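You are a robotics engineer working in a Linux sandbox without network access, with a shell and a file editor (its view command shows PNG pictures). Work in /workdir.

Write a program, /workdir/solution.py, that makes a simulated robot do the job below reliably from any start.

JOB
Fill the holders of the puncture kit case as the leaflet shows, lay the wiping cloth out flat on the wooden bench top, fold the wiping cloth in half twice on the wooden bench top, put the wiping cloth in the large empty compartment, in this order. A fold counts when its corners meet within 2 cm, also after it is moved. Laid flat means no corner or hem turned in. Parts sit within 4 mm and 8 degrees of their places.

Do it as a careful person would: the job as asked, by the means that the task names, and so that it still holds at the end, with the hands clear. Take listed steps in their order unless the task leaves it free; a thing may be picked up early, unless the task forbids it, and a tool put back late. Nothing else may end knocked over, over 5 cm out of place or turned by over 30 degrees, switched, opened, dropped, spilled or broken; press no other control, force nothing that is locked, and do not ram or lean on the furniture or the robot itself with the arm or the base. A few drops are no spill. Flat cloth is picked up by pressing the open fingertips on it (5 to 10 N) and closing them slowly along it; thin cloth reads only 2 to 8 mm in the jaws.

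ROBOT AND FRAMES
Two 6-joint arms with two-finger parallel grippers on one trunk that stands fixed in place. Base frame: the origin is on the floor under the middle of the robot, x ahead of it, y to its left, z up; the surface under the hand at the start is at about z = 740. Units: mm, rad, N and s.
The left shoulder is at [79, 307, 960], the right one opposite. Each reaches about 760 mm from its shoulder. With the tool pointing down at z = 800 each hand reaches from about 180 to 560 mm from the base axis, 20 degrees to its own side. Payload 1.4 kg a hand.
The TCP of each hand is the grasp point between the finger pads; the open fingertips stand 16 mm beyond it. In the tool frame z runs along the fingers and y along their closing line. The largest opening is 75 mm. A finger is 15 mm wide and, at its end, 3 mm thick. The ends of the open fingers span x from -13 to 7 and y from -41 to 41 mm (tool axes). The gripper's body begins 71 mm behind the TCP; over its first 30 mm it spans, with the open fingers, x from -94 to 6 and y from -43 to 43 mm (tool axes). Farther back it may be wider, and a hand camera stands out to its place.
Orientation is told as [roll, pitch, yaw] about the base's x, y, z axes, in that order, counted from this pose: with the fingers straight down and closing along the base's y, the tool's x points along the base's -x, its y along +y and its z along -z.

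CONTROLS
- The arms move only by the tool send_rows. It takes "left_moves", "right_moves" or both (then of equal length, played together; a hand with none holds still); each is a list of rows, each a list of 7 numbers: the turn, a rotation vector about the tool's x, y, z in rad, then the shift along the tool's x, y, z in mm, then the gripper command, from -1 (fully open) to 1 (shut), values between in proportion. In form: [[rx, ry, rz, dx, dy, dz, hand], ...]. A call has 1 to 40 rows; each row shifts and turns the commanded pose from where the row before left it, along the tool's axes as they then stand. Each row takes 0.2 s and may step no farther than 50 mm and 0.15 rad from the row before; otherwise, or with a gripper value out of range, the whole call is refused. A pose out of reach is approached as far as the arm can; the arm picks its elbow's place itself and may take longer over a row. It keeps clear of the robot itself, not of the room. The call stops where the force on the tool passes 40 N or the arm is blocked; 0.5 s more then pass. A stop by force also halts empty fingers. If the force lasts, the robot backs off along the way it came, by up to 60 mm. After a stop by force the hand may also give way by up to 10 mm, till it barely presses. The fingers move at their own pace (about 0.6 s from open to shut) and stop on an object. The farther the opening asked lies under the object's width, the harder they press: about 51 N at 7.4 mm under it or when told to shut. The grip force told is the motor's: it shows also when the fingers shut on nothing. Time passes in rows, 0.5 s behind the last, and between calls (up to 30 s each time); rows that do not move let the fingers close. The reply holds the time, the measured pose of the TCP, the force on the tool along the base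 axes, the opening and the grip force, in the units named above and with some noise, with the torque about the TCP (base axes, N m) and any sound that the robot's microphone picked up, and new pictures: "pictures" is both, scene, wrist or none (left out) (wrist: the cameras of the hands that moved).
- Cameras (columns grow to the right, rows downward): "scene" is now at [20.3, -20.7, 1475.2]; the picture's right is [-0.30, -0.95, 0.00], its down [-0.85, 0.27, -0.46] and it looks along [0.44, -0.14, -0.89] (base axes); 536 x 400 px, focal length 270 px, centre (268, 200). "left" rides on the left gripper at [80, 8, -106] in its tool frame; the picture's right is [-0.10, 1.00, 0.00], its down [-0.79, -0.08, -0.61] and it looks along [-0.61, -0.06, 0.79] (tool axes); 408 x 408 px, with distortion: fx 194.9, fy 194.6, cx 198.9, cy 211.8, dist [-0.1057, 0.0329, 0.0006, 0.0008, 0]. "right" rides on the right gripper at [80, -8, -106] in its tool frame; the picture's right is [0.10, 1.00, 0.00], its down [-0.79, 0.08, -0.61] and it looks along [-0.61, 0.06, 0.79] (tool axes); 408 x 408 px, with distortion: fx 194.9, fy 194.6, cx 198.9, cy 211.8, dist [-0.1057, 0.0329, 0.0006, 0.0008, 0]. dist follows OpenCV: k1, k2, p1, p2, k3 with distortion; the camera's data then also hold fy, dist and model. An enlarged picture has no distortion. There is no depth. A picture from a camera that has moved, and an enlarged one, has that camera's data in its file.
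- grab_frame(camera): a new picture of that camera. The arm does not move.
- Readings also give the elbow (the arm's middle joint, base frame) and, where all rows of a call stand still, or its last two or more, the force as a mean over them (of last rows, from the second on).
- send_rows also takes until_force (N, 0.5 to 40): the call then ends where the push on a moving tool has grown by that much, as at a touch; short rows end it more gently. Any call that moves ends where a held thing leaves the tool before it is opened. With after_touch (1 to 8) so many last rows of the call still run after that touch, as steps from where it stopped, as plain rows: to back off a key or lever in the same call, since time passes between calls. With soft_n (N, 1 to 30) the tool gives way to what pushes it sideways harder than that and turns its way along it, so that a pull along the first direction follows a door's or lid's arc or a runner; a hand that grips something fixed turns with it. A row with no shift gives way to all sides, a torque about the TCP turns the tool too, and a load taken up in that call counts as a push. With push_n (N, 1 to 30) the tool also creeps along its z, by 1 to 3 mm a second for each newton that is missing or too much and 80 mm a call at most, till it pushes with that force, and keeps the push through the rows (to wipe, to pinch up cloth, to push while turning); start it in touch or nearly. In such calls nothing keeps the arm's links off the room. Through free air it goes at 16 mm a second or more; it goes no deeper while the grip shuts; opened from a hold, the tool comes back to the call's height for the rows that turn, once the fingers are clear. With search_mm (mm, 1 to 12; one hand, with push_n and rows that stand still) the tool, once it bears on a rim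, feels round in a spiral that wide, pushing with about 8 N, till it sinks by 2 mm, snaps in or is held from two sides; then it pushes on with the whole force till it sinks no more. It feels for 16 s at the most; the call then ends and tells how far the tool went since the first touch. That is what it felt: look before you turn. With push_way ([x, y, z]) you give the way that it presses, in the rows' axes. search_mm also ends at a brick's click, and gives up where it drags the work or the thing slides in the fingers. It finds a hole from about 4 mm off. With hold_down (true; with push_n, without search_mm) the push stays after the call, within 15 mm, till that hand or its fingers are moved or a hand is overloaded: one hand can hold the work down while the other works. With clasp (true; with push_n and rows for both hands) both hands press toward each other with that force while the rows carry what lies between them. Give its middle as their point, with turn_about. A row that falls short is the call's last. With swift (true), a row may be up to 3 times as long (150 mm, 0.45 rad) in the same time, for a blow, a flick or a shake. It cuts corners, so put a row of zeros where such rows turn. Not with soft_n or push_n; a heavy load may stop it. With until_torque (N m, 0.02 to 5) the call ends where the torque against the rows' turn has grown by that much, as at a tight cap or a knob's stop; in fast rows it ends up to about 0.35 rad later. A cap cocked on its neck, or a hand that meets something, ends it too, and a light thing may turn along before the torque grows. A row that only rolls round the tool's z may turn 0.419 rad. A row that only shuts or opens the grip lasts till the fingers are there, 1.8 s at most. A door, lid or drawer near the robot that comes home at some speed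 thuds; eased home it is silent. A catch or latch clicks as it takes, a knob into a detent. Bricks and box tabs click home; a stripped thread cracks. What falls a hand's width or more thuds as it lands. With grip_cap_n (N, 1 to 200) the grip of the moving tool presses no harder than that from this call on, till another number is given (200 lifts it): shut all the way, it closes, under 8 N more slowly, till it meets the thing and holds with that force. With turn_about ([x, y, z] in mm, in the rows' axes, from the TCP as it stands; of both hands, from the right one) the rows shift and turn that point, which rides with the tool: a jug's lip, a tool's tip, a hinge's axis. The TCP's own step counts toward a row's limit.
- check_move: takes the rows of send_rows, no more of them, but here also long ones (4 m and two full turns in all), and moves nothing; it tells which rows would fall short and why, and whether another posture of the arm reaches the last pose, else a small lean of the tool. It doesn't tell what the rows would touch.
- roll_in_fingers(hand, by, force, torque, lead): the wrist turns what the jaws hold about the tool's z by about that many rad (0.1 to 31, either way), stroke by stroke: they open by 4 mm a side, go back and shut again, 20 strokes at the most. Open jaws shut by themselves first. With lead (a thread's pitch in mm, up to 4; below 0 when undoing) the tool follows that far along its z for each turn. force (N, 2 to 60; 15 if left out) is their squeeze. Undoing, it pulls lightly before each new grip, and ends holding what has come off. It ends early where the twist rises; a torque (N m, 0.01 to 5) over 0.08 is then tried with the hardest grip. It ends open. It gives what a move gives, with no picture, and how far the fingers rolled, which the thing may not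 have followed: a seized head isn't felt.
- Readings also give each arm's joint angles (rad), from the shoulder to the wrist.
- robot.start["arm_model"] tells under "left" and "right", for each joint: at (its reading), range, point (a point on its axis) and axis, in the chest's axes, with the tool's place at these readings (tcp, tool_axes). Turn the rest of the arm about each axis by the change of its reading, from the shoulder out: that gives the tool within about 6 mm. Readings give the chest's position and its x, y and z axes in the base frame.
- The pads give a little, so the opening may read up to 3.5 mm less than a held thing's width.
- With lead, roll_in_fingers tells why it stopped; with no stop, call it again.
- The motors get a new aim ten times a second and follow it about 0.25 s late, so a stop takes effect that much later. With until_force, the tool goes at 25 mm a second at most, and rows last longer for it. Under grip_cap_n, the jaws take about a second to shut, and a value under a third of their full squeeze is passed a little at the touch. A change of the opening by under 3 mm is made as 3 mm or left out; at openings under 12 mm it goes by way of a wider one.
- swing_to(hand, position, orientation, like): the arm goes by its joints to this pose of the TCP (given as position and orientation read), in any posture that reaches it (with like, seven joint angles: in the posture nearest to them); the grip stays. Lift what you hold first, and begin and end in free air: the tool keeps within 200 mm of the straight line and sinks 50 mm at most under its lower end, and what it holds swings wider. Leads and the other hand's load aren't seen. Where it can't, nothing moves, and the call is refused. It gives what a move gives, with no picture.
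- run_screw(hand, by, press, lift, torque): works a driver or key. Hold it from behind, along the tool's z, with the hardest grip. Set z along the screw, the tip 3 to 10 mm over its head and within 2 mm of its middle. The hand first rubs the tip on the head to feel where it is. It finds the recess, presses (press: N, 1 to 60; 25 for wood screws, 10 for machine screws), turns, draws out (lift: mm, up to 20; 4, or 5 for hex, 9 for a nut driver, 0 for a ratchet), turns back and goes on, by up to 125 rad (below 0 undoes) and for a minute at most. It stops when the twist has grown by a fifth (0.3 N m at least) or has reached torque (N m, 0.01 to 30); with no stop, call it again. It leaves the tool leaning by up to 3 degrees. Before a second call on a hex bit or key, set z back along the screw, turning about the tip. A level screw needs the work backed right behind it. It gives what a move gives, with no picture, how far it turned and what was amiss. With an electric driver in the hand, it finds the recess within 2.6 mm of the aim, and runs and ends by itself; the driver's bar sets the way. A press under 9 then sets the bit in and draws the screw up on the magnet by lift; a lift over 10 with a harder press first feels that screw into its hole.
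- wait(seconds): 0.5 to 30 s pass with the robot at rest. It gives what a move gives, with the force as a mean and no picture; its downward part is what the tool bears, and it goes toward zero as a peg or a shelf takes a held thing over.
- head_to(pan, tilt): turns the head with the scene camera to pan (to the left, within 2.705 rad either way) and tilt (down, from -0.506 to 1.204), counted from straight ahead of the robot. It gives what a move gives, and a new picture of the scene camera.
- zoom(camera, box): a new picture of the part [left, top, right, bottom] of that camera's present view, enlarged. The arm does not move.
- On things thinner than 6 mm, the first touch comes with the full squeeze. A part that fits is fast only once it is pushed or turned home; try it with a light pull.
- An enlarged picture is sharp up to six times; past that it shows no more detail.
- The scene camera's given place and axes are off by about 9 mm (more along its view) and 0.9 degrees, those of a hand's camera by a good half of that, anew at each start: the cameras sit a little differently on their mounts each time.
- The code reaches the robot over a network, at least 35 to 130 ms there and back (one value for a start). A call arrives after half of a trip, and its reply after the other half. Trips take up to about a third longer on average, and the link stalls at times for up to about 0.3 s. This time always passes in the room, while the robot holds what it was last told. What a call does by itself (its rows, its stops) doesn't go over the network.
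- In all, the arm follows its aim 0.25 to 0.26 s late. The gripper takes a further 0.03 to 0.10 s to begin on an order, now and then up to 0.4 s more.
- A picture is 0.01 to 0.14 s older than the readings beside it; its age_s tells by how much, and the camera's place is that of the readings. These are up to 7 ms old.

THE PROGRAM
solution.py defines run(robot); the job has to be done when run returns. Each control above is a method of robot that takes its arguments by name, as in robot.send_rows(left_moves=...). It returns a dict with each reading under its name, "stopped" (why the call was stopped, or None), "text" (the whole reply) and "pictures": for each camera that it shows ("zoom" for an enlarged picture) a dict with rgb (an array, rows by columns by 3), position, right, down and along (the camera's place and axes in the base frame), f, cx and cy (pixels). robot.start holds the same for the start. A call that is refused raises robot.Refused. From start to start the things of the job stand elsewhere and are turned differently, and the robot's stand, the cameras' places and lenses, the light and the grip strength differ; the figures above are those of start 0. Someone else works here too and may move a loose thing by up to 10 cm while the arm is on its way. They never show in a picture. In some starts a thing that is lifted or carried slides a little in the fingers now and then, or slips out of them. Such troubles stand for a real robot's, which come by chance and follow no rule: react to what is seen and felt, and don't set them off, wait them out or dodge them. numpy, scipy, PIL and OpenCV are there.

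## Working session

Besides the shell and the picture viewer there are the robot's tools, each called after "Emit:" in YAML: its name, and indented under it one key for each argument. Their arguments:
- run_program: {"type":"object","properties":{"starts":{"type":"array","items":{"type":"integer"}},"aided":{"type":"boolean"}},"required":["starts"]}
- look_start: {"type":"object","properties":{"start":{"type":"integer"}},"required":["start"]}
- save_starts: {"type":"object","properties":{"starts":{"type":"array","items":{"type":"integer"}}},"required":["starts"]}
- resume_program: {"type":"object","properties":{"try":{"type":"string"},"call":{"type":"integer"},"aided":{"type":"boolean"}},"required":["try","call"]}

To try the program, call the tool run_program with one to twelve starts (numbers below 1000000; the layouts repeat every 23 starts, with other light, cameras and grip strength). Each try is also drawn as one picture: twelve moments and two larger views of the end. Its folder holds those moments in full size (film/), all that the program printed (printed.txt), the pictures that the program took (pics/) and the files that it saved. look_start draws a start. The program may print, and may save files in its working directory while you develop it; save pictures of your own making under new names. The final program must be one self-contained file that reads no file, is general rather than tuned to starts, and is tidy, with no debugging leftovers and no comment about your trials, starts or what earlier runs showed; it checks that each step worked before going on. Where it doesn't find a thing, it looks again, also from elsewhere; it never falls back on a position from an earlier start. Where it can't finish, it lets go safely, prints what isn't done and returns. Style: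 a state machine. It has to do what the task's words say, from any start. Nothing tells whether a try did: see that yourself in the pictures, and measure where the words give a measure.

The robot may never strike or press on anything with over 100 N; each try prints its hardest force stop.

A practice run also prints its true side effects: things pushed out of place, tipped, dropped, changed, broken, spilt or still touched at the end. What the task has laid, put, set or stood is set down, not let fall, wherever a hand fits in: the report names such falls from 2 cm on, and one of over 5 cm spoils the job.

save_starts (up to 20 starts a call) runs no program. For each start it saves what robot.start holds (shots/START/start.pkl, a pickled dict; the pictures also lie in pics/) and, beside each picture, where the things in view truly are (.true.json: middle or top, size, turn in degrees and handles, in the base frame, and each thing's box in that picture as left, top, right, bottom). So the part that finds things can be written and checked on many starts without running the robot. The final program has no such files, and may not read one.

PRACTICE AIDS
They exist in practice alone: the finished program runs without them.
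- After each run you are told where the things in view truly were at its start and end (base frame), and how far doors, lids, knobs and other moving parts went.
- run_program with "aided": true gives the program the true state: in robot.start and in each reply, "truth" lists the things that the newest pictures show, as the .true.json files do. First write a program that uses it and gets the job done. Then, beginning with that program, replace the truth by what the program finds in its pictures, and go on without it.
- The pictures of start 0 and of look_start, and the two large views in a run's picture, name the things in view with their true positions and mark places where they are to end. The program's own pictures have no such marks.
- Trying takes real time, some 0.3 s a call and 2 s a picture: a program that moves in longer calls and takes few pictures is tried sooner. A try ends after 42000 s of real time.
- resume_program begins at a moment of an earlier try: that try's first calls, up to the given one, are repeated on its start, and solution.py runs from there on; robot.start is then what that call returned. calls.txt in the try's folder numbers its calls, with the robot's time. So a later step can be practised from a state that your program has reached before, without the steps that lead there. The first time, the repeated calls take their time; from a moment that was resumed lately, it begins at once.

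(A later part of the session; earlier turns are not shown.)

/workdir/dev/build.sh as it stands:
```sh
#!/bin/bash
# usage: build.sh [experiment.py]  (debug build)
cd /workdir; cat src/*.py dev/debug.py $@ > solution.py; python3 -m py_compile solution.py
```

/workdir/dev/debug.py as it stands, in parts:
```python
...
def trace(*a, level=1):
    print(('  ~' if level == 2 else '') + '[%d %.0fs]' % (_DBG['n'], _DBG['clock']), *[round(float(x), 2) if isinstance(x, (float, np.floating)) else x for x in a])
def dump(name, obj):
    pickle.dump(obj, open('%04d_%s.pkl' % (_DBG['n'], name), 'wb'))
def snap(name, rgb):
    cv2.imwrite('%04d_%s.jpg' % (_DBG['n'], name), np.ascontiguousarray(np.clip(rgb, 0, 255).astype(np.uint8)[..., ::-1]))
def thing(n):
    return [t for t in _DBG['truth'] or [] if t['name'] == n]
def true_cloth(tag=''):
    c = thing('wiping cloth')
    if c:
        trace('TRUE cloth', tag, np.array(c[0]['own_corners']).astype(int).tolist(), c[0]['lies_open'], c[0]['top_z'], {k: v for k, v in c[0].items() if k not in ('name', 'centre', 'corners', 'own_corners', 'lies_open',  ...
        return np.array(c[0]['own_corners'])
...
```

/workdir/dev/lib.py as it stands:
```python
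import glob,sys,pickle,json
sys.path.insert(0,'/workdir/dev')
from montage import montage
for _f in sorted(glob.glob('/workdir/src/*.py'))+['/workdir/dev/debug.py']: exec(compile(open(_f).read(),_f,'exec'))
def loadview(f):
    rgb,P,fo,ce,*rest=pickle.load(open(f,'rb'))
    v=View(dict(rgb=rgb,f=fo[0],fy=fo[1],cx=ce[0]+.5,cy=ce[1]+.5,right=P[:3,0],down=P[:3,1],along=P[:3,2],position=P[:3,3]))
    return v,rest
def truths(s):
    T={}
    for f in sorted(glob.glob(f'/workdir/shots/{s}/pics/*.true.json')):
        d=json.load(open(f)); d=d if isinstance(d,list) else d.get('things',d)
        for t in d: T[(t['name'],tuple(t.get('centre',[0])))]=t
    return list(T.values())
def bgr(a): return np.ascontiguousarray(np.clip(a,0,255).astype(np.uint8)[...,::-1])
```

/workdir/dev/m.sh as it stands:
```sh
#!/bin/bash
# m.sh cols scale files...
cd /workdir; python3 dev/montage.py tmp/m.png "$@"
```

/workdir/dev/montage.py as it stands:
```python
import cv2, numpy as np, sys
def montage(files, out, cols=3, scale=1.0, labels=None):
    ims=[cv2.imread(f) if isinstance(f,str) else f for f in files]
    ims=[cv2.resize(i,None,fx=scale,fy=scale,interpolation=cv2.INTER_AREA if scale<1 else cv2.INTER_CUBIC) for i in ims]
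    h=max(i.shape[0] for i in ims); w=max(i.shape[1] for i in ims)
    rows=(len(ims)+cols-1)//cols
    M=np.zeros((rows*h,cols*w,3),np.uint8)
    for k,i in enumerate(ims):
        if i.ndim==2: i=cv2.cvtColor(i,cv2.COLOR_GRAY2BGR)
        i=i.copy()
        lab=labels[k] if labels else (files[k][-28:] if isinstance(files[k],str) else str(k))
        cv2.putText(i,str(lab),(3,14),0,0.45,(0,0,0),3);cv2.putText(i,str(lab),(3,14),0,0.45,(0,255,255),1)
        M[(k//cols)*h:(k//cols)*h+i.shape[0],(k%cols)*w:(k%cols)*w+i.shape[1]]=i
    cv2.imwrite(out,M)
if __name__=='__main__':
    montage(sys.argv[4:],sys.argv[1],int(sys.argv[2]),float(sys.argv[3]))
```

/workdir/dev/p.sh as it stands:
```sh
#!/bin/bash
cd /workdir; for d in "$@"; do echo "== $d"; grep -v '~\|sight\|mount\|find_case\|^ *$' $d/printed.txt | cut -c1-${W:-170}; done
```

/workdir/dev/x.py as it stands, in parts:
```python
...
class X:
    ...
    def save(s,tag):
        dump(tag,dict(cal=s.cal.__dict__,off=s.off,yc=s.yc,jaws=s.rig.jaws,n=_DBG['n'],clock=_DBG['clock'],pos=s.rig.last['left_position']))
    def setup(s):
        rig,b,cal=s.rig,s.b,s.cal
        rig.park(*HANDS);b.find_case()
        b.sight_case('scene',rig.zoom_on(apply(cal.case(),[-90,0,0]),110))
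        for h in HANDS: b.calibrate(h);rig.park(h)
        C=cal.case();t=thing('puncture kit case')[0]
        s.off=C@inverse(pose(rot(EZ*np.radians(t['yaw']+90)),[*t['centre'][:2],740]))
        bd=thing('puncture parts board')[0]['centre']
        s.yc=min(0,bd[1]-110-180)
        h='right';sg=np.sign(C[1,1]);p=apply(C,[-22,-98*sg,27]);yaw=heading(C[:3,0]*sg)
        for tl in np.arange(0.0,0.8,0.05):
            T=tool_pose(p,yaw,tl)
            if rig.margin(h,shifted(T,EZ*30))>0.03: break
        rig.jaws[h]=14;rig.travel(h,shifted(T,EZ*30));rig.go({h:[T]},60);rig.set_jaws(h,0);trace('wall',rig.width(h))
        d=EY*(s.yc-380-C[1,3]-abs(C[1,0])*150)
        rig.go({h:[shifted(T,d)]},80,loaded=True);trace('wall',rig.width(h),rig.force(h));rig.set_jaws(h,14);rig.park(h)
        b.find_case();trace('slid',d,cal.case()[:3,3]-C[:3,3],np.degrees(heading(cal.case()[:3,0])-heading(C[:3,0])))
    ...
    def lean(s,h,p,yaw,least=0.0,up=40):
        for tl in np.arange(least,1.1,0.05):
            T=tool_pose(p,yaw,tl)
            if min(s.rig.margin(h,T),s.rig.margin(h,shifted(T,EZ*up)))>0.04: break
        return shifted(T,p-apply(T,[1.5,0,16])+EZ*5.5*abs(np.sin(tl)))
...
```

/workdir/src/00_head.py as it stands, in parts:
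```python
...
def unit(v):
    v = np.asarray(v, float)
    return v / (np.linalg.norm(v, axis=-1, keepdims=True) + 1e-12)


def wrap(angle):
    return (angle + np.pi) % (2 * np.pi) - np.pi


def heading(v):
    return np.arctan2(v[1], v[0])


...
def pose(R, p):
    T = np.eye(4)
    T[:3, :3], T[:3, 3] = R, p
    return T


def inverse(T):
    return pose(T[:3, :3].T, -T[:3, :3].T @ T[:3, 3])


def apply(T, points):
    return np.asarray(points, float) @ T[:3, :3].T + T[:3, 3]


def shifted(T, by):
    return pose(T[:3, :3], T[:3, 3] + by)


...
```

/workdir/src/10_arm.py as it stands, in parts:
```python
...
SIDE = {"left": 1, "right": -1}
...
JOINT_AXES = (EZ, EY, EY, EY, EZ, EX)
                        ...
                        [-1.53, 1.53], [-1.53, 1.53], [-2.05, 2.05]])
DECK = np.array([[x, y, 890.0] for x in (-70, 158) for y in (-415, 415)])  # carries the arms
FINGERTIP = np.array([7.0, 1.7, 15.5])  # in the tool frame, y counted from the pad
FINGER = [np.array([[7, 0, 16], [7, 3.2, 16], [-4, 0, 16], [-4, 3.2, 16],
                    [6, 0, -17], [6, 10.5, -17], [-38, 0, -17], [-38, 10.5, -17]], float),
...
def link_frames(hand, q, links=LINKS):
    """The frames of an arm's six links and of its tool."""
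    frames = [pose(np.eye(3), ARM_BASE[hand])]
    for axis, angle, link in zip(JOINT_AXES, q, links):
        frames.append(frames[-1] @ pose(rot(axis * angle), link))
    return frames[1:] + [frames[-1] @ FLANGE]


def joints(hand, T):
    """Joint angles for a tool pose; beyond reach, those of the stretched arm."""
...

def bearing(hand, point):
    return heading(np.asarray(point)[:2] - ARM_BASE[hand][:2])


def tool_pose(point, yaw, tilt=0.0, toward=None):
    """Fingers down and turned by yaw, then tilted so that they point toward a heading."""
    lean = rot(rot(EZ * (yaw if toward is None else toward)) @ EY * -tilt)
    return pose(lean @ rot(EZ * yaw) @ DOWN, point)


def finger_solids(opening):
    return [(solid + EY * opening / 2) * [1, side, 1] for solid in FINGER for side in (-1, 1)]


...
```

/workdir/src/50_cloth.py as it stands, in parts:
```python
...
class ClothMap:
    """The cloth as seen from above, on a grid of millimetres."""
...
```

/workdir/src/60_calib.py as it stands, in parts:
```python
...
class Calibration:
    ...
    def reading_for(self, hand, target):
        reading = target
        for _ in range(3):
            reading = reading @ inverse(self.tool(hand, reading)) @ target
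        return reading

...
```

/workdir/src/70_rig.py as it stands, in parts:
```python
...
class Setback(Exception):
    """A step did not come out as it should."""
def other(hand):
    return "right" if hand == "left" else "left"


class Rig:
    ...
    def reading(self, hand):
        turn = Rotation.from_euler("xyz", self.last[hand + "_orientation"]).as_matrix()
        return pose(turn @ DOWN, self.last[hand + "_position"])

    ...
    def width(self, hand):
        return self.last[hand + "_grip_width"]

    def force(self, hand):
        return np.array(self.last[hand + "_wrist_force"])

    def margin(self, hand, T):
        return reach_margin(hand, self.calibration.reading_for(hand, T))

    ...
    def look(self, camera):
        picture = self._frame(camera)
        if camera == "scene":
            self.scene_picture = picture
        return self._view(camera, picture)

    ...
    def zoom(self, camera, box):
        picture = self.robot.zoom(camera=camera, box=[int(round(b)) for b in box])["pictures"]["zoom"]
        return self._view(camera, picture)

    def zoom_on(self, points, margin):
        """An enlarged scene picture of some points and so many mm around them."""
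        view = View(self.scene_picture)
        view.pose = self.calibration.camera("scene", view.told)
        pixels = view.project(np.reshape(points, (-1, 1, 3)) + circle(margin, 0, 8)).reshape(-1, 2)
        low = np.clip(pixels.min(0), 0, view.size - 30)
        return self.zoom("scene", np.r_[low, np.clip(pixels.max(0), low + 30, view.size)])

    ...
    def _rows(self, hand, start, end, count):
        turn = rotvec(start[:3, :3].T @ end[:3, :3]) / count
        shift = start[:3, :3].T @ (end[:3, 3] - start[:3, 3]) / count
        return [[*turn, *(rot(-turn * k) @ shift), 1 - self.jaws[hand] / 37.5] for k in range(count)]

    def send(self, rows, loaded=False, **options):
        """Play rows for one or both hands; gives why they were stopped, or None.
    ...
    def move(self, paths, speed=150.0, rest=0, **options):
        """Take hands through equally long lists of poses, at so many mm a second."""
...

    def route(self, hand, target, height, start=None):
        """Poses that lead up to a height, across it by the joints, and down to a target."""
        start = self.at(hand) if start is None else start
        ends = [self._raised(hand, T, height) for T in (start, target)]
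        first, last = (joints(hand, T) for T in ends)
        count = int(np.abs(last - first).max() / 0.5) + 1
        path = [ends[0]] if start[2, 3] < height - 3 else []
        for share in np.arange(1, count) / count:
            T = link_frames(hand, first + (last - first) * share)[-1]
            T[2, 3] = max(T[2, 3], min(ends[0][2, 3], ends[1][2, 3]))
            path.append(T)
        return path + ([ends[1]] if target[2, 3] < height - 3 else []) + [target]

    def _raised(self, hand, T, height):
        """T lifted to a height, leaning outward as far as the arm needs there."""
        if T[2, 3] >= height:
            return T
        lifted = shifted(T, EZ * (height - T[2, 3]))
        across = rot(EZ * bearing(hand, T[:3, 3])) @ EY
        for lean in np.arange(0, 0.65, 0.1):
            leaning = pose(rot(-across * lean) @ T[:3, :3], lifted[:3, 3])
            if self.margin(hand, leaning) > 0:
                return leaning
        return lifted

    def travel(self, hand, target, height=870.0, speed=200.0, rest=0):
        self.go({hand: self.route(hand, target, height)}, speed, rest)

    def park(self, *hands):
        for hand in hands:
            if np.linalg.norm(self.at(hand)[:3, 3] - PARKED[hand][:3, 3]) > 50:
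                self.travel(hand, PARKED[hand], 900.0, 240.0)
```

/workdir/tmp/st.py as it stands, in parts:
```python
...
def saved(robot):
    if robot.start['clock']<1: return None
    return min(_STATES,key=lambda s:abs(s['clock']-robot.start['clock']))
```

Emit:
resume_program:
  try: "009_start7"
  call: 82
  aided: true

```text
start 7: the program ran to its end; ended at 167 s after 23 calls; force stops 0; side effects: wiping cloth is still touched; picture: runs/013_start7/film.png
truly, at the start (base frame, mm): puncture kit case middle [450.0, -86.0, 751.0], turned -94.0 degrees; tyre lever middle [369.0, 239.0, 755.0], turned -90.0 degrees; tyre lever middle [370.0, 149.0, 755.0], turned -90.0 degrees; gas cartridge middle [370.0, 193.0, 760.0], turned -90.0 degrees; gas cartridge middle [370.0, 103.0, 760.0], turned -90.0 degrees; patch tin middle [240.0, 110.0, 760.0], turned -90.0 degrees; spoke key middle [240.0, 180.0, 757.0], turned -90.0 degrees; glue bottle middle [265.0, 233.0, 775.0], turned 167.0 degrees; wiping cloth middle [622.0, 235.0, 752.0], its own corners [[654.0, 244.0, 743.0], [671.0, 186.0, 741.0], [503.0, 199.0, 743.0], [598.0, 364.0, 742.0]], 33% lying open; wooden bench top top [590.0, -250.0, 740.0], turned -90.0 degrees; large empty compartment top [546.0, -92.0, 744.0], turned -94.0 degrees; puncture parts board middle [310.0, 171.0, 746.0], turned -90.0 degrees
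truly, at the end (base frame, mm): puncture kit case middle [436.0, -430.0, 751.0], turned -96.0 degrees; tyre lever middle [369.0, 239.0, 755.0], turned -90.0 degrees; tyre lever middle [370.0, 149.0, 755.0], turned -90.0 degrees; gas cartridge middle [370.0, 193.0, 760.0], turned -90.0 degrees; gas cartridge middle [370.0, 103.0, 760.0], turned -90.0 degrees; patch tin middle [240.0, 110.0, 760.0], turned -90.0 degrees; spoke key middle [240.0, 180.0, 757.0], turned -90.0 degrees; glue bottle middle [265.0, 233.0, 775.0], turned 167.0 degrees; wiping cloth middle [418.0, -188.0, 755.0], its own corners [[279.0, -78.0, 741.0], [332.0, -299.0, 824.0], [426.0, -285.0, 748.0], [515.0, -57.0, 750.0]], 65% lying open; wooden bench top top [590.0, -250.0, 740.0], turned -90.0 degrees; large empty compartment top [532.0, -439.0, 744.0], turned -96.0 degrees; puncture parts board middle [310.0, 171.0, 746.0], turned -90.0 degrees
```

```bash
cd /workdir && dev/p.sh runs/013*; dev/m.sh 4 0.8 runs/013*/*_[zh]*.jpg
```

```text
== runs/013_start7
[87 136s] TRUE cloth a [[288, -51, 741], [322, -309, 751], [459, -286, 748], [524, -47, 750]] 0.77 756.0 
[101 164s] pinch right None 2.6 [ 0.5  -1.32  0.15] [ 0.  -0.9  8.9]
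[102 166s]  lifted 1.9
[105 166s] TRUE cloth b [[279, -78, 741], [332, -299, 824], [426, -285, 748], [515, -57, 750]] 0.65 824.0 
```

View /workdir/tmp/m.png

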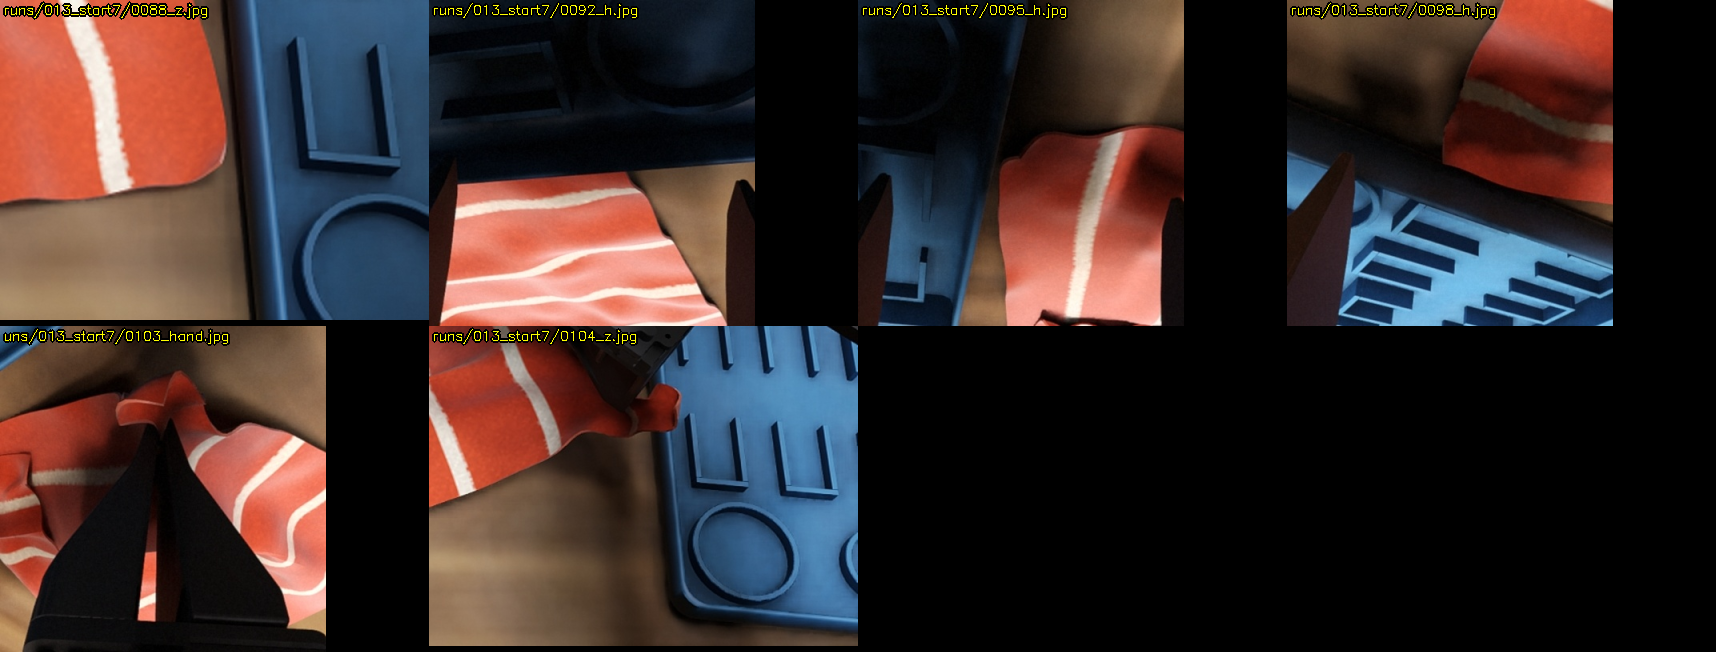

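```bash
cd /workdir && cat > dev/e3.py <<'E'
def main(robot):
    x=X(robot,saved(robot));rig=x.rig;D=[]
    for h,p,yaw,tl in (('left',(300,20),-1.2,0),('left',(560,20),-0.5,0.45),('right',(600,-200),0.2,0.4),('right',(235,-200),1.2,0.0)):
        T=x.lean(h,np.array([*p,740.]),yaw,tl);rig.jaws[h]=40;rig.travel(h,shifted(T,EZ*20),820,rest=2)
        for dz in (6,0,-5,-10,-15,-20,-10,0,10):
            rig.go({h:[shifted(T,EZ*dz)]},60,rest=3,loaded=True)
            D.append((h,dz,rig.aim[h],rig.reading(h),rig.force(h),rig.last[h+'_torque'],rig.at(h),T))
        rig.park(h)
    dump('K',D)
E
dev/build.sh dev/x.py tmp/st.py dev/e3.py
```

```text
(no output)
```

Emit:
resume_program:
  try: "009_start7"
  call: 82

```text
start 7: the program ran to its end; ended at 216 s after 49 calls; force stops 0; side effects: none; picture: runs/014_start7/film.png
truly, at the start (base frame, mm): puncture kit case middle [450.0, -86.0, 751.0], turned -94.0 degrees; tyre lever middle [369.0, 239.0, 755.0], turned -90.0 degrees; tyre lever middle [370.0, 149.0, 755.0], turned -90.0 degrees; gas cartridge middle [370.0, 193.0, 760.0], turned -90.0 degrees; gas cartridge middle [370.0, 103.0, 760.0], turned -90.0 degrees; patch tin middle [240.0, 110.0, 760.0], turned -90.0 degrees; spoke key middle [240.0, 180.0, 757.0], turned -90.0 degrees; glue bottle middle [265.0, 233.0, 775.0], turned 167.0 degrees; wiping cloth middle [622.0, 235.0, 752.0], its own corners [[654.0, 244.0, 743.0], [671.0, 186.0, 741.0], [503.0, 199.0, 743.0], [598.0, 364.0, 742.0]], 33% lying open; wooden bench top top [590.0, -250.0, 740.0], turned -90.0 degrees; large empty compartment top [546.0, -92.0, 744.0], turned -94.0 degrees; puncture parts board middle [310.0, 171.0, 746.0], turned -90.0 degrees
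truly, at the end (base frame, mm): puncture kit case middle [436.0, -430.0, 751.0], turned -96.0 degrees; tyre lever middle [369.0, 239.0, 755.0], turned -90.0 degrees; tyre lever middle [370.0, 149.0, 755.0], turned -90.0 degrees; gas cartridge middle [370.0, 193.0, 760.0], turned -90.0 degrees; gas cartridge middle [370.0, 103.0, 760.0], turned -90.0 degrees; patch tin middle [240.0, 110.0, 760.0], turned -90.0 degrees; spoke key middle [240.0, 180.0, 757.0], turned -90.0 degrees; glue bottle middle [265.0, 233.0, 775.0], turned 167.0 degrees; wiping cloth middle [428.0, -177.0, 744.0], its own corners [[288.0, -51.0, 741.0], [322.0, -309.0, 751.0], [459.0, -286.0, 748.0], [524.0, -47.0, 750.0]], 77% lying open; wooden bench top top [590.0, -250.0, 740.0], turned -90.0 degrees; large empty compartment top [532.0, -439.0, 744.0], turned -96.0 degrees; puncture parts board middle [310.0, 171.0, 746.0], turned -90.0 degrees
```

```bash
cd /workdir && cat > tmp/a.py <<'E'
exec(open('dev/lib.py').read())
D=pickle.load(open(glob.glob('runs/014*/*_K.pkl')[0],'rb'))
A=[];B=[]
for h,dz,aim,rd,F,M,at,T in D:
    q=joints(h,rd);fr=link_frames(h,q);tau=[]
    for f,a in zip(fr,JOINT_AXES):
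        ax=f[:3,:3]@a;tau.append(ax@(np.cross((rd[:3,3]-f[:3,3])/1000,F)+M))
    A.append(q-joints(h,aim));B.append(tau)
    if dz in(6,-10,-20):print(h,dz,F,apply(at,[0,0,16])-apply(T,[0,0,16]),np.array(tau),A[-1]*100)
A=np.array(A).reshape(4,9,6);B=np.array(B).reshape(4,9,6);A-=A.mean(1,keepdims=True);B-=B.mean(1,keepdims=True)
print((A*B).sum((0,1))/(A*A).sum((0,1)),(B*B).sum((0,1))/(A*B).sum((0,1)))
E
python3 tmp/a.py
```

```text
left 6 [ 0.9  0.1 -0.4] [-3.01  0.72  5.58] [ 0.26  0.06 -0.11 -0.13  0.11  0.05] [ 0.05 -0.9   1.84 -1.14 -1.09 -0.17]
left -10 [-0.4  2.3  6. ] [-3.46  0.56 -0.16] [ 0.46 -1.72 -0.2   0.74  0.3  -0.01] [-0.09 -2.89  0.82  2.28 -1.07 -0.11]
left -20 [-2.5  1.3  9.6] [-3.27  0.38 -0.57] [-0.41 -3.01 -0.7   0.91  0.08 -0.06] [-0.09 -4.96  0.19  5.06 -1.04 -0.12]
left -10 [ 0.6 -0.9  4.4] [-3.55  0.19 -0.18] [-0.08 -1.8  -1.15 -0.09  0.09  0.03] [-0.29 -2.7   0.49  2.54 -0.82 -0.12]
left 6 [0.2 1.1 0.3] [-1.16 -1.51  9.21] [ 0.58 -0.06  0.05  0.1   0.15  0.06] [-0.15 -1.75  2.41 -1.39 -0.45 -0.41]
left -10 [-1.1  0.7  3.3] [-1.09 -1.64 -5.02] [ 0.05 -1.55 -0.61  0.12  0.04  0.01] [-0.16 -1.71  1.57 -0.38 -0.45 -0.43]
left -20 [-3.4  2.1  3.9] [-1.19 -1.74 -5.41] [ 0.15 -1.32  0.02  0.73  0.07 -0.03] [-0.19 -3.45  1.15  1.77 -0.44 -0.45]
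left -10 [-2.   1.1  3.2] [-1.09 -1.74 -5.12] [-0.   -1.26 -0.26  0.38  0.03  0.01] [-0.18 -1.66  1.51 -0.38 -0.44 -0.44]
right 6 [0.3 0.  0.2] [ 0.97 -0.21  6.17] [-0.06 -0.14 -0.13 -0.06 -0.03  0.02] [-0.16  0.22 -0.48  0.1   0.28 -0.  ]
right -10 [-3.6  0.1  3.2] [-1.38 -1.06 -3.16] [ 0.34 -0.99  0.2   0.62  0.06  0.06] [-0.19 -1.62  0.22  1.76  0.15 -0.11]
right -20 [-4.2 -0.3  6.6] [-1.62 -0.84 -3.57] [ 0.2  -2.58 -0.52  0.64 -0.02  0.02] [-0.19 -3.19 -0.87  4.81  0.31 -0.19]
right -10 [-1.6  0.5  5.6] [-1.52 -0.25 -3.18] [ 0.38 -2.54 -1.06  0.12  0.02  0.03] [-0.08 -1.21 -0.69  2.65  0.26 -0.09]
right 6 [ 0.8 -0.7  0.2] [-1.88 -0.67  5.46] [-0.19 -0.06 -0.1  -0.03 -0.19 -0.05] [ 0.05 -0.09  0.57 -0.17  0.35 -0.43]
right -10 [-3.5 -0.1 19. ] [-0.96 -1.01  0.37] [ 0.44 -3.04 -0.73  1.14 -0.27  0.05] [ 0.23 -3.93 -1.24  6.33 -0.36 -0.06]
right -20 [-3.7  1.7 31.9] [-1.72 -1.93 -1.14] [ 0.77 -5.55 -2.25  1.47 -0.28  0.09] [ 0.67 -6.58 -2.88 12.36 -1.09  0.5 ]
right -10 [-1.8  1.6 19.8] [-0.88 -1.29  0.32] [ 0.41 -3.56 -1.74  0.76 -0.09  0.15] [ 0.66 -2.96 -2.32  7.52 -1.07  0.48]
[53.16 56.17 39.51 14.45 -6.01  9.39] [ 424.97   70.44   90.55   20.35 -131.65   42.81]
```

```bash
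cd /workdir && python3 - <<'E'
s=open('src/10_arm.py').read()
s=s.replace('DECK = np','JOINT_STIFFNESS = np.array([80, 80, 80, 12, 10, 10]) * 1000.0\nDECK = np',1)
s=s.replace('FINGER = [','TIPS = np.array([1.5, 0.0, 16.0])  # between the ends of the fingers\nFINGER = [',1)
s=s.replace('''def bearing(hand, point):''','''def pressing(hand, T, force):
    """The pose to aim at so that the soft arm, held up at T, presses down with that force."""
    q = joints(hand, T)
    frames = link_frames(hand, q)
    torques = [f[:3, :3] @ axis @ np.cross(apply(T, TIPS) - f[:3, 3], -EZ * force)
               for f, axis in zip(frames, JOINT_AXES)]
    return link_frames(hand, q + torques / JOINT_STIFFNESS)[-1] @ inverse(frames[-1]) @ T


def bearing(hand, point):''')
s=s.replace('''def finger_solids(''','''def tips_pose(point, yaw, tilt=0.0, toward=None):
    """As tool_pose, with the lowest edge of the fingertips at the point's height."""
    R = tool_pose(point, yaw, tilt, toward)[:3, :3]
    return pose(R, point - R @ TIPS + EZ * 5.5 * abs(R[2, 0]))


def finger_solids(''')
open('src/10_arm.py','w').write(s)
s=open('src/70_rig.py').read()
s=s.replace("if self.margin(hand, leaning) > 0:","if self.margin(hand, leaning) > min(0.12, self.margin(hand, T)):")
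open('src/70_rig.py','w').write(s)
s=open('dev/x.py').read()
s=s.replace("p=apply(C,[-22,-98*sg,27])","p=apply(C,[-22,-98*sg,23])").replace("rig.margin(h,shifted(T,EZ*30))>0.03","min(rig.margin(h,shifted(T,EZ*30)),rig.margin(h,shifted(T,-EY*440)))>0.15")
open('dev/x.py','w').write(s)
E
cat > src/85_clothhands.py <<'E'


class ClothHands:
    """Pinches hems, carries them and lays them down."""
    OPENING, PRESS = 42.0, 7.0

    def __init__(self, rig):
        self.rig = rig
        self.yaw = {}

    def grip(self, hand, point, outward, spread):
        """The cost, yaw and tilt of the best pinch whose fingers close about across a hem."""
        options = [(np.inf, 0.0, 0.0)]
        for off in np.linspace(*spread, 7):
            for yaw in heading(outward) + off + np.array([-0.5, 0.5]) * np.pi:
                tilt = next((t for t in np.arange(0, 0.72, 0.06)
                             if self.rig.margin(hand, tips_pose(point + EZ * 20, yaw, t)) > 0.12), None)
                if tilt is not None:
                    options.append((abs(off) + 3 * tilt ** 2 + tilt
                                    + 0.1 * abs(wrap(yaw - bearing(hand, point))), wrap(yaw), tilt))
        return min(options)

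    def holding(self, hand, point, yaw):
        """The fingertips at a point, leaning outward no more than the arm needs."""
        for tilt in np.arange(0, 1.2, 0.05):
            T = tips_pose(point, yaw, tilt, bearing(hand, point))
            if self.rig.margin(hand, T) > 0.15:
                return T
        raise Setback(f"the {hand} hand cannot take the cloth there")

    def pinch(self, hand, point, outward, spread=(0.0, 0.0)):
        """Set one finger on the cloth at a point and sweep the hem up against it with the other."""
        rig = self.rig
        point = np.array([point[0], point[1], BENCH_Z + 1])
        cost, self.yaw[hand], tilt = self.grip(hand, point, outward, spread)
        if np.isinf(cost):
            raise Setback(f"the {hand} hand cannot reach the cloth")
        shut = tips_pose(point, self.yaw[hand], tilt)
        across = shut[:3, 1] * np.sign(shut[:3, 1] @ outward)
        opened = shifted(shut, across * self.OPENING / 2)
        rig.jaws[hand] = self.OPENING
        rig.travel(hand, shifted(opened, EZ * 40), 810.0)
        rig.go({hand: [shifted(opened, EZ * 3), pressing(hand, opened, self.PRESS)]}, 70, loaded=True)
        rig.work_jaws(hand, 0.0, pressing(hand, shut, self.PRESS))
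        trace("pinch", hand, self.yaw[hand], tilt, rig.width(hand), rig.at(hand)[:3, 3] - shut[:3, 3], rig.force(hand))
        rig.move({hand: [shifted(shut, EZ * 12)]}, 70)
        trace("lifted", rig.width(hand))
        return rig.width(hand) > 0.6

    def carry(self, points, speed=100.0, turn=0.0):
        """Take the held points along equally long paths, turning the hands on the first stretch."""
        for hand in points:
            self.yaw[hand] += turn
        paths = {hand: [self.holding(hand, p, self.yaw[hand]) for p in path] for hand, path in points.items()}
        self.rig.go(paths, speed, loaded=len(points) > 1)

    def let_go(self, hand, point, outward):
        """Open the leading finger and stroke the hem flat with the trailing one."""
        rig = self.rig
        T = self.holding(hand, point, self.yaw[hand])
        opened = shifted(T, T[:3, 1] * np.sign(T[:3, 1] @ outward) * self.OPENING / 2)
        rig.work_jaws(hand, self.OPENING, opened)
        rig.go({hand: [shifted(opened, outward * 25 + EZ * 3), shifted(opened, outward * 35 + EZ * 45)]}, 70)
E
python3 - <<'E'
s=open('/workdir/src/70_rig.py').read()
s=s.replace('''    def route(self''','''    def work_jaws(self, hand, opening, target):
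        """Open or shut the fingers slowly while the hand goes to a pose."""
        end = self.calibration.reading_for(hand, target)
        for _ in range(4):
            start = min(self.width(hand), 75.0)
            count = max(int(abs(opening - start) / 4.5), 1)
            self.jaws[hand] = opening
            rows = zip(self._rows(hand, self.aim[hand], end, count), np.linspace(start, opening, count + 1)[1:])
            if not self.send({hand: [row[:6] + [1 - w / 37.5] for row, w in rows]}, loaded=True):
                break

    def route(self''')
open('/workdir/src/70_rig.py','w').write(s)
E
cat > dev/e2.py <<'E'
def P(x,y,z): return np.array([x,y,z],float)
def flat(v): return unit(v*[1,1,0])
def hsnap(rig,h): snap('hand',rig.zoom(h,[120,140,280,300]).rgb)
def top(x,tag):
    k=true_cloth(tag);v=x.rig.zoom_on([400,x.yc,740],250);m=ClothMap(v,[400,x.yc]);snap(tag,m.rgb[::-1,::-1][90:-90,90:-90])
    dump('v',(v.rgb.astype(np.uint8),v.pose,v.focal,v.centre,thing('wiping cloth'),x.off))
    return apply(x.off,np.array(thing('wiping cloth')[0]['own_corners']))
def top(x,tag):
    v=x.rig.zoom_on([400,x.yc,740],250);m=ClothMap(v,[400,x.yc]);snap(tag,m.rgb[::-1,::-1][90:-90,90:-90])
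    dump('v',(v.rgb.astype(np.uint8),v.pose,v.focal,v.centre,thing('wiping cloth'),x.off))
    return apply(x.off,true_cloth(tag))
def take2(x,ch,a,b,out):
    al=flat(a-b)
    for h,c in (('left',a),('right',b)):
        sg=SIDE[h];lim=sg*np.sign(out[0])*0.8
        for tr in range(2):
            if ch.pinch(h,c-al*sg*(16+4*tr)-out*(20+5*tr),out,(0,lim)): break
        hsnap(x.rig,h)
def lay(x,ch,a,b,sg):
    rig=x.rig;al=flat(a-b);out=np.cross(al,EZ)*sg
    take2(x,ch,a,b,out)
    w=128;far=sg>0
    def go(pts,speed,turn=0):
        ch.carry({h:[P(xx,x.yc+SIDE[h]*hw,z) for xx,z,hw in pts] for h in HANDS},speed,turn)
        trace('go',rig.width('left'),rig.width('right'),rig.force('left'),rig.force('right'),apply(rig.at('left'),TIPS),apply(rig.at('right'),TIPS))
    x0=375-sg*150
    go([(380,850,105),(380,1000,w-5),(x0,1010,w)],120,wrap(np.pi/2-heading(al)));x.robot.wait(seconds=1);snap('hang',rig.zoom_on(P(x0,x.yc,900),220).rgb[:,60:-60]);true_cloth('hang')
    go([(x0,970,w),(x0+sg*60,860,w),(x0+sg*130,795,w),(x0+sg*220,755,w),(x0+sg*255,744,w)],100)
    for h in HANDS: ch.let_go(h,P(x0+sg*255,x.yc+SIDE[h]*w,744),EX*sg)
    rig.park(*HANDS)
def main(robot):
    x=X(robot);x.setup();rig=x.rig;ch=ClothHands(rig)
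    k=x.look('heap',apply(x.off,thing('wiping cloth')[0]['centre']),180);x.save('s0')
    c=apply(x.off,thing('wiping cloth')[0]['centre'])
    h='left';p=k[2]+[18,25,0]
    for tr in range(3):
        if ch.pinch(h,p+P(8,8,0)*tr,-EY,(-.8,.3)): break
    e=P(p[0]-110,x.yc-130,770);m=(p+e)/2;m[2]=785
    ch.carry({h:[m,e,P(e[0]-5,e[1]-20,744)]});ch.let_go(h,P(e[0]-5,e[1]-20,744),-EY);rig.park(h)
    k=top(x,'released');x.save('s1')
    lay(x,ch,k[3],k[2],-1)
    k=top(x,'laid1');x.save('s2')
    lay(x,ch,k[0],k[1],1)
    k=top(x,'laid2');x.save('s3')
E
dev/build.sh dev/x.py dev/e2.py
```

```text
(no output)
```

Emit:
run_program:
  starts: [1,4,7]
  aided: true

```text
start 1: the program crashed; ended at 80 s after 57 calls; force stops 0; side effects: wiping cloth is still touched; picture: runs/015_start1/film.png
truly, at the start (base frame, mm): puncture kit case middle [389.0, -122.0, 751.0], turned 118.0 degrees; tyre lever middle [337.0, 268.0, 755.0], turned -74.0 degrees; tyre lever middle [330.0, 153.0, 755.0], turned -90.0 degrees; gas cartridge middle [330.0, 197.0, 760.0], turned -90.0 degrees; gas cartridge middle [330.0, 107.0, 760.0], turned -90.0 degrees; patch tin middle [200.0, 114.0, 760.0], turned -90.0 degrees; spoke key middle [200.0, 184.0, 757.0], turned -90.0 degrees; glue bottle middle [225.0, 242.0, 775.0], turned -52.0 degrees; wiping cloth middle [610.0, 237.0, 761.0], its own corners [[646.0, 266.0, 741.0], [678.0, 196.0, 741.0], [530.0, 184.0, 741.0], [574.0, 355.0, 741.0]], 32% lying open; wooden bench top top [540.0, -250.0, 740.0], turned -90.0 degrees; large empty compartment top [304.0, -167.0, 744.0], turned 118.0 degrees; puncture parts board middle [270.0, 175.0, 746.0], turned -90.0 degrees
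truly, at the end (base frame, mm): puncture kit case middle [406.0, -547.0, 751.0], turned 121.0 degrees; tyre lever middle [337.0, 268.0, 755.0], turned -74.0 degrees; gas cartridge middle [330.0, 197.0, 760.0], turned -90.0 degrees; patch tin middle [200.0, 114.0, 760.0], turned -90.0 degrees; wiping cloth middle [499.0, -141.0, 751.0], its own corners [[568.0, -49.0, 741.0], [597.0, -107.0, 741.0], [422.0, -287.0, 741.0], [364.0, -53.0, 741.0]], 54% lying open; wooden bench top top [540.0, -250.0, 740.0], turned -90.0 degrees; large empty compartment top [323.0, -596.0, 744.0], turned 121.0 degrees; puncture kit leaflet middle [844.0, -132.0, 873.0], turned -88.0 degrees
                                                                                                                                                                                                                                                                                                                                                                                                                                                                                                                                                                                                                                                                                                                                                                                                                                                                                                                                                                                                                                                                                                                                                                                                                                                                                                                                                                                                                                                                                           
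Traceback (most recent call last):
  File "solution.py", line 1000, in run
    try: main(robot)
         ~~~~^^^^^^^
  File "solution.py", line 1040, in main
    ch.carry({h:[m,e,P(e[0]-5,e[1]-20,744)]});ch.let_go(h,P(e[0]-5,e[1]-20,744),-EY);rig.park(h)
                                              ~~~~~~~~~^^^^^^^^^^^^^^^^^^^^^^^^^^^^^
  File "solution.py", line 921, in let_go
    rig.go({hand: [shifted(opened, outward * 25 + EZ * 3), shifted(opened, outward * 35 + EZ * 45)]}, 70)
    ~~~~~~^^^^^^^^^^^^^^^^^^^^^^^^^^^^^^^^^^^^^^^^^^^^^^^^^^^^^^^^^^^^^^^^^^^^^^^^^^^^^^^^^^^^^^^^^^^^^^^
  File "solution.py", line 744, in go
    raise Setback(f"a move was stopped: {stopped}")
<run_path>.Setback: a move was stopped: left hand out of reach, approached as far as the arm can: row 1 (row 1: the arm is stretched; short by 6.0 mm and 0.0 rad)

start 4: the program crashed; ended at 92 s after 60 calls; force stops 0; side effects: wiping cloth is still touched; picture: runs/015_start4/film.png
truly, at the start (base frame, mm): puncture kit case middle [402.0, 99.0, 751.0], turned -89.0 degrees; tyre lever middle [377.0, 389.0, 755.0], turned -91.0 degrees; tyre lever middle [375.0, 299.0, 755.0], turned -91.0 degrees; gas cartridge middle [295.0, 396.0, 760.0], turned 173.0 degrees; gas cartridge middle [374.0, 252.0, 760.0], turned -91.0 degrees; patch tin middle [244.0, 263.0, 760.0], turned -91.0 degrees; spoke key middle [245.0, 333.0, 757.0], turned -91.0 degrees; glue bottle middle [247.0, 392.0, 775.0], turned -91.0 degrees; wiping cloth middle [573.0, 433.0, 753.0], its own corners [[617.0, 457.0, 744.0], [635.0, 392.0, 741.0], [452.0, 383.0, 741.0], [500.0, 545.0, 722.0]], 32% lying open; wooden bench top top [590.0, -100.0, 740.0], turned -90.0 degrees; large empty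 compartment top [498.0, 101.0, 744.0], turned -89.0 degrees; puncture parts board middle [315.0, 322.0, 746.0], turned -91.0 degrees
truly, at the end (base frame, mm): puncture kit case middle [402.0, -373.0, 751.0], turned -88.0 degrees; tyre lever middle [377.0, 389.0, 755.0], turned -91.0 degrees; tyre lever middle [375.0, 299.0, 755.0], turned -91.0 degrees; gas cartridge middle [295.0, 396.0, 760.0], turned 173.0 degrees; gas cartridge middle [374.0, 252.0, 760.0], turned -91.0 degrees; patch tin middle [244.0, 263.0, 760.0], turned -91.0 degrees; spoke key middle [245.0, 333.0, 757.0], turned -91.0 degrees; glue bottle middle [247.0, 392.0, 775.0], turned -91.0 degrees; wiping cloth middle [428.0, -13.0, 747.0], its own corners [[560.0, 82.0, 741.0], [529.0, -3.0, 741.0], [333.0, -176.0, 742.0], [290.0, 93.0, 741.0]], 69% lying open; wooden bench top top [590.0, -100.0, 740.0], turned -90.0 degrees; large empty compartment top [498.0, -371.0, 744.0], turned -88.0 degrees
                                                                                                                                                                                                                                                                                                                                                                                                                                                                                                                                                                                                                                                                                                                                                                                                                                                                                                                                                                                                                                                                                                                                                                                                                                                                                                                                                                                                                                                              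  
Traceback (most recent call last):
  File "solution.py", line 1000, in run
    try: main(robot)
         ~~~~^^^^^^^
  File "solution.py", line 1040, in main
    ch.carry({h:[m,e,P(e[0]-5,e[1]-20,744)]});ch.let_go(h,P(e[0]-5,e[1]-20,744),-EY);rig.park(h)
                                              ~~~~~~~~~^^^^^^^^^^^^^^^^^^^^^^^^^^^^^
  File "solution.py", line 921, in let_go
    rig.go({hand: [shifted(opened, outward * 25 + EZ * 3), shifted(opened, outward * 35 + EZ * 45)]}, 70)
    ~~~~~~^^^^^^^^^^^^^^^^^^^^^^^^^^^^^^^^^^^^^^^^^^^^^^^^^^^^^^^^^^^^^^^^^^^^^^^^^^^^^^^^^^^^^^^^^^^^^^^
  File "solution.py", line 744, in go
    raise Setback(f"a move was stopped: {stopped}")
<run_path>.Setback: a move was stopped: left hand out of reach, approached as far as the arm can: row 1 (row 1: the arm can't take that pose from this posture; short by 10.0 mm and 0.0 rad)

start 7: the program crashed; ended at 81 s after 57 calls; force stops 0; side effects: wiping cloth is still touched; picture: runs/015_start7/film.png
truly, at the start (base frame, mm): puncture kit case middle [450.0, -86.0, 751.0], turned -94.0 degrees; tyre lever middle [369.0, 239.0, 755.0], turned -90.0 degrees; tyre lever middle [370.0, 149.0, 755.0], turned -90.0 degrees; gas cartridge middle [370.0, 193.0, 760.0], turned -90.0 degrees; gas cartridge middle [370.0, 103.0, 760.0], turned -90.0 degrees; patch tin middle [240.0, 110.0, 760.0], turned -90.0 degrees; spoke key middle [240.0, 180.0, 757.0], turned -90.0 degrees; glue bottle middle [265.0, 233.0, 775.0], turned 167.0 degrees; wiping cloth middle [622.0, 235.0, 752.0], its own corners [[654.0, 244.0, 743.0], [671.0, 186.0, 741.0], [503.0, 199.0, 743.0], [598.0, 364.0, 742.0]], 33% lying open; wooden bench top top [590.0, -250.0, 740.0], turned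 -90.0 degrees; large empty compartment top [546.0, -92.0, 744.0], turned -94.0 degrees; puncture parts board middle [310.0, 171.0, 746.0], turned -90.0 degrees
truly, at the end (base frame, mm): puncture kit case middle [455.0, -504.0, 751.0], turned -94.0 degrees; tyre lever middle [369.0, 239.0, 755.0], turned -90.0 degrees; tyre lever middle [370.0, 149.0, 755.0], turned -90.0 degrees; gas cartridge middle [370.0, 193.0, 760.0], turned -90.0 degrees; gas cartridge middle [370.0, 103.0, 760.0], turned -90.0 degrees; glue bottle middle [265.0, 233.0, 775.0], turned 167.0 degrees; wiping cloth middle [481.0, -122.0, 749.0], its own corners [[552.0, -28.0, 741.0], [583.0, -108.0, 741.0], [397.0, -286.0, 742.0], [353.0, -14.0, 742.0]], 59% lying open; wooden bench top top [590.0, -250.0, 740.0], turned -90.0 degrees; large empty compartment top [550.0, -510.0, 744.0], turned -94.0 degrees
                                                                                                                                                                                                                                                                                                                                                                                                                                                                                                                                                                                                                                                                                                                                                                                                                                                                                                                                                                                                                                                                                                                                                                                                                                                                                                                                                                                                                                                                                           
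Traceback (most recent call last):
  File "solution.py", line 1000, in run
    try: main(robot)
         ~~~~^^^^^^^
  File "solution.py", line 1040, in main
    ch.carry({h:[m,e,P(e[0]-5,e[1]-20,744)]});ch.let_go(h,P(e[0]-5,e[1]-20,744),-EY);rig.park(h)
                                              ~~~~~~~~~^^^^^^^^^^^^^^^^^^^^^^^^^^^^^
  File "solution.py", line 921, in let_go
    rig.go({hand: [shifted(opened, outward * 25 + EZ * 3), shifted(opened, outward * 35 + EZ * 45)]}, 70)
    ~~~~~~^^^^^^^^^^^^^^^^^^^^^^^^^^^^^^^^^^^^^^^^^^^^^^^^^^^^^^^^^^^^^^^^^^^^^^^^^^^^^^^^^^^^^^^^^^^^^^^
  File "solution.py", line 744, in go
    raise Setback(f"a move was stopped: {stopped}")
<run_path>.Setback: a move was stopped: left hand out of reach, approached as far as the arm can: row 1 (row 1: the arm is stretched; short by 6.0 mm and 0.0 rad)
```

```bash
cd /workdir && dev/p.sh runs/015*;  dev/m.sh 9 0.5 $(ls runs/015*/*.jpg | grep -v heap)
```

```text
== runs/015_start1
[42 50s] wall 2.7
[43 56s] wall 2.7 [-6.6  8.1  1.3]
[49 62s] slid [  -0.   -438.96   -0.  ] [  15.61 -424.05    0.  ] 2.89
[50 62s] TRUE cloth heap [[646, 266, 741], [678, 196, 741], [530, 184, 741], [574, 355, 741]] 0.32 807.0 
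[53 70s] pinch left -0.07 0.06 2.3 [-1.15 -8.25 -5.62] [ 3.3 -1.3  7.4]
[54 72s] lifted 2.3
[57 80s] NOTE send_rows {'left hand out of reach, approached as far as the arm can': 'row 1 (row 1: the arm is stretched; short by 6.0 mm and 0.0 rad)'}
Traceback (most recent call last):
  File "solution.py", line 1000, in run
    try: main(robot)
  File "solution.py", line 1040, in main
    ch.carry({h:[m,e,P(e[0]-5,e[1]-20,744)]});ch.let_go(h,P(e[0]-5,e[1]-20,744),-EY);rig.park(h)
  File "solution.py", line 921, in let_go
    rig.go({hand: [shifted(opened, outward * 25 + EZ * 3), shifted(opened, outward * 35 + EZ * 45)]}, 70)
  File "solution.py", line 744, in go
    raise Setback(f"a move was stopped: {stopped}")
<run_path>.Setback: a move was stopped: left hand out of reach, approached as far as the arm can: row 1 (row 1: the arm is stretched; short by 6.0 mm and 0.0 rad)
== runs/015_start4
[42 54s] wall 2.6
[43 61s] wall 2.6 [-1.6  3.8  1.9]
[48 66s] slid [  -0.   -484.88   -0.  ] [   3.27 -472.11    0.  ] 0.42
[49 66s] TRUE cloth heap [[617, 457, 744], [635, 392, 741], [452, 383, 741], [500, 545, 722]] 0.32 789.0 
[52 74s] pinch left -0.07 0.0 0.0 [-1.92 -9.8  -2.52] [-2.4 -1.6  4.3]
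[53 75s] NOTE send_rows stopped in row 3 (left hand): the held thing left the tool; the commanded pose is now the measured one
[53 75s] lifted 0.0
[56 81s] pinch left -0.07 0.0 2.3 [-2.97 -7.86 -3.22] [-2.3 -2.2  5.7]
[57 82s] lifted 2.3
[60 92s] NOTE send_rows {'left hand out of reach, approached as far as the arm can': "row 1 (row 1: the arm can't take that pose from this posture; short by 10.0 mm and 0
Traceback (most recent call last):
  File "solution.py", line 1000, in run
    try: main(robot)
  File "solution.py", line 1040, in main
    ch.carry({h:[m,e,P(e[0]-5,e[1]-20,744)]});ch.let_go(h,P(e[0]-5,e[1]-20,744),-EY);rig.park(h)
  File "solution.py", line 921, in let_go
    rig.go({hand: [shifted(opened, outward * 25 + EZ * 3), shifted(opened, outward * 35 + EZ * 45)]}, 70)
  File "solution.py", line 744, in go
    raise Setback(f"a move was stopped: {stopped}")
<run_path>.Setback: a move was stopped: left hand out of reach, approached as far as the arm can: row 1 (row 1: the arm can't take that pose from this posture; short by 1
== runs/015_start7
[43 52s] wall 2.8
[44 57s] wall 2.8 [-3.8  4.8  0.9]
[49 63s] slid [  -0.   -426.14   -0.  ] [   4.43 -418.8     0.  ] 0.11
[50 63s] TRUE cloth heap [[654, 244, 743], [671, 186, 741], [503, 199, 743], [598, 364, 742]] 0.33 782.0 
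[53 70s] pinch left -0.07 0.0 2.4 [ 2.49 -8.26 -2.35] [ 1.3 -1.   6.9]
[54 72s] lifted 2.4
[57 81s] NOTE send_rows {'left hand out of reach, approached as far as the arm can': 'row 1 (row 1: the arm is stretched; short by 6.0 mm and 0.0 rad)'}
Traceback (most recent call last):
  File "solution.py", line 1000, in run
    try: main(robot)
  File "solution.py", line 1040, in main
    ch.carry({h:[m,e,P(e[0]-5,e[1]-20,744)]});ch.let_go(h,P(e[0]-5,e[1]-20,744),-EY);rig.park(h)
  File "solution.py", line 921, in let_go
    rig.go({hand: [shifted(opened, outward * 25 + EZ * 3), shifted(opened, outward * 35 + EZ * 45)]}, 70)
  File "solution.py", line 744, in go
    raise Setback(f"a move was stopped: {stopped}")
<run_path>.Setback: a move was stopped: left hand out of reach, approached as far as the arm can: row 1 (row 1: the arm is stretched; short by 6.0 mm and 0.0 rad)Traceback (most recent call last):
  File "/workdir/dev/montage.py", line 16, in <module>
    montage(sys.argv[4:],sys.argv[1],int(sys.argv[2]),float(sys.argv[3]))
    ~~~~~~~^^^^^^^^^^^^^^^^^^^^^^^^^^^^^^^^^^^^^^^^^^^^^^^^^^^^^^^^^^^^^^
  File "/workdir/dev/montage.py", line 5, in montage
    h=max(i.shape[0] for i in ims); w=max(i.shape[1] for i in ims)
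ValueError: max() iterable argument is empty
```

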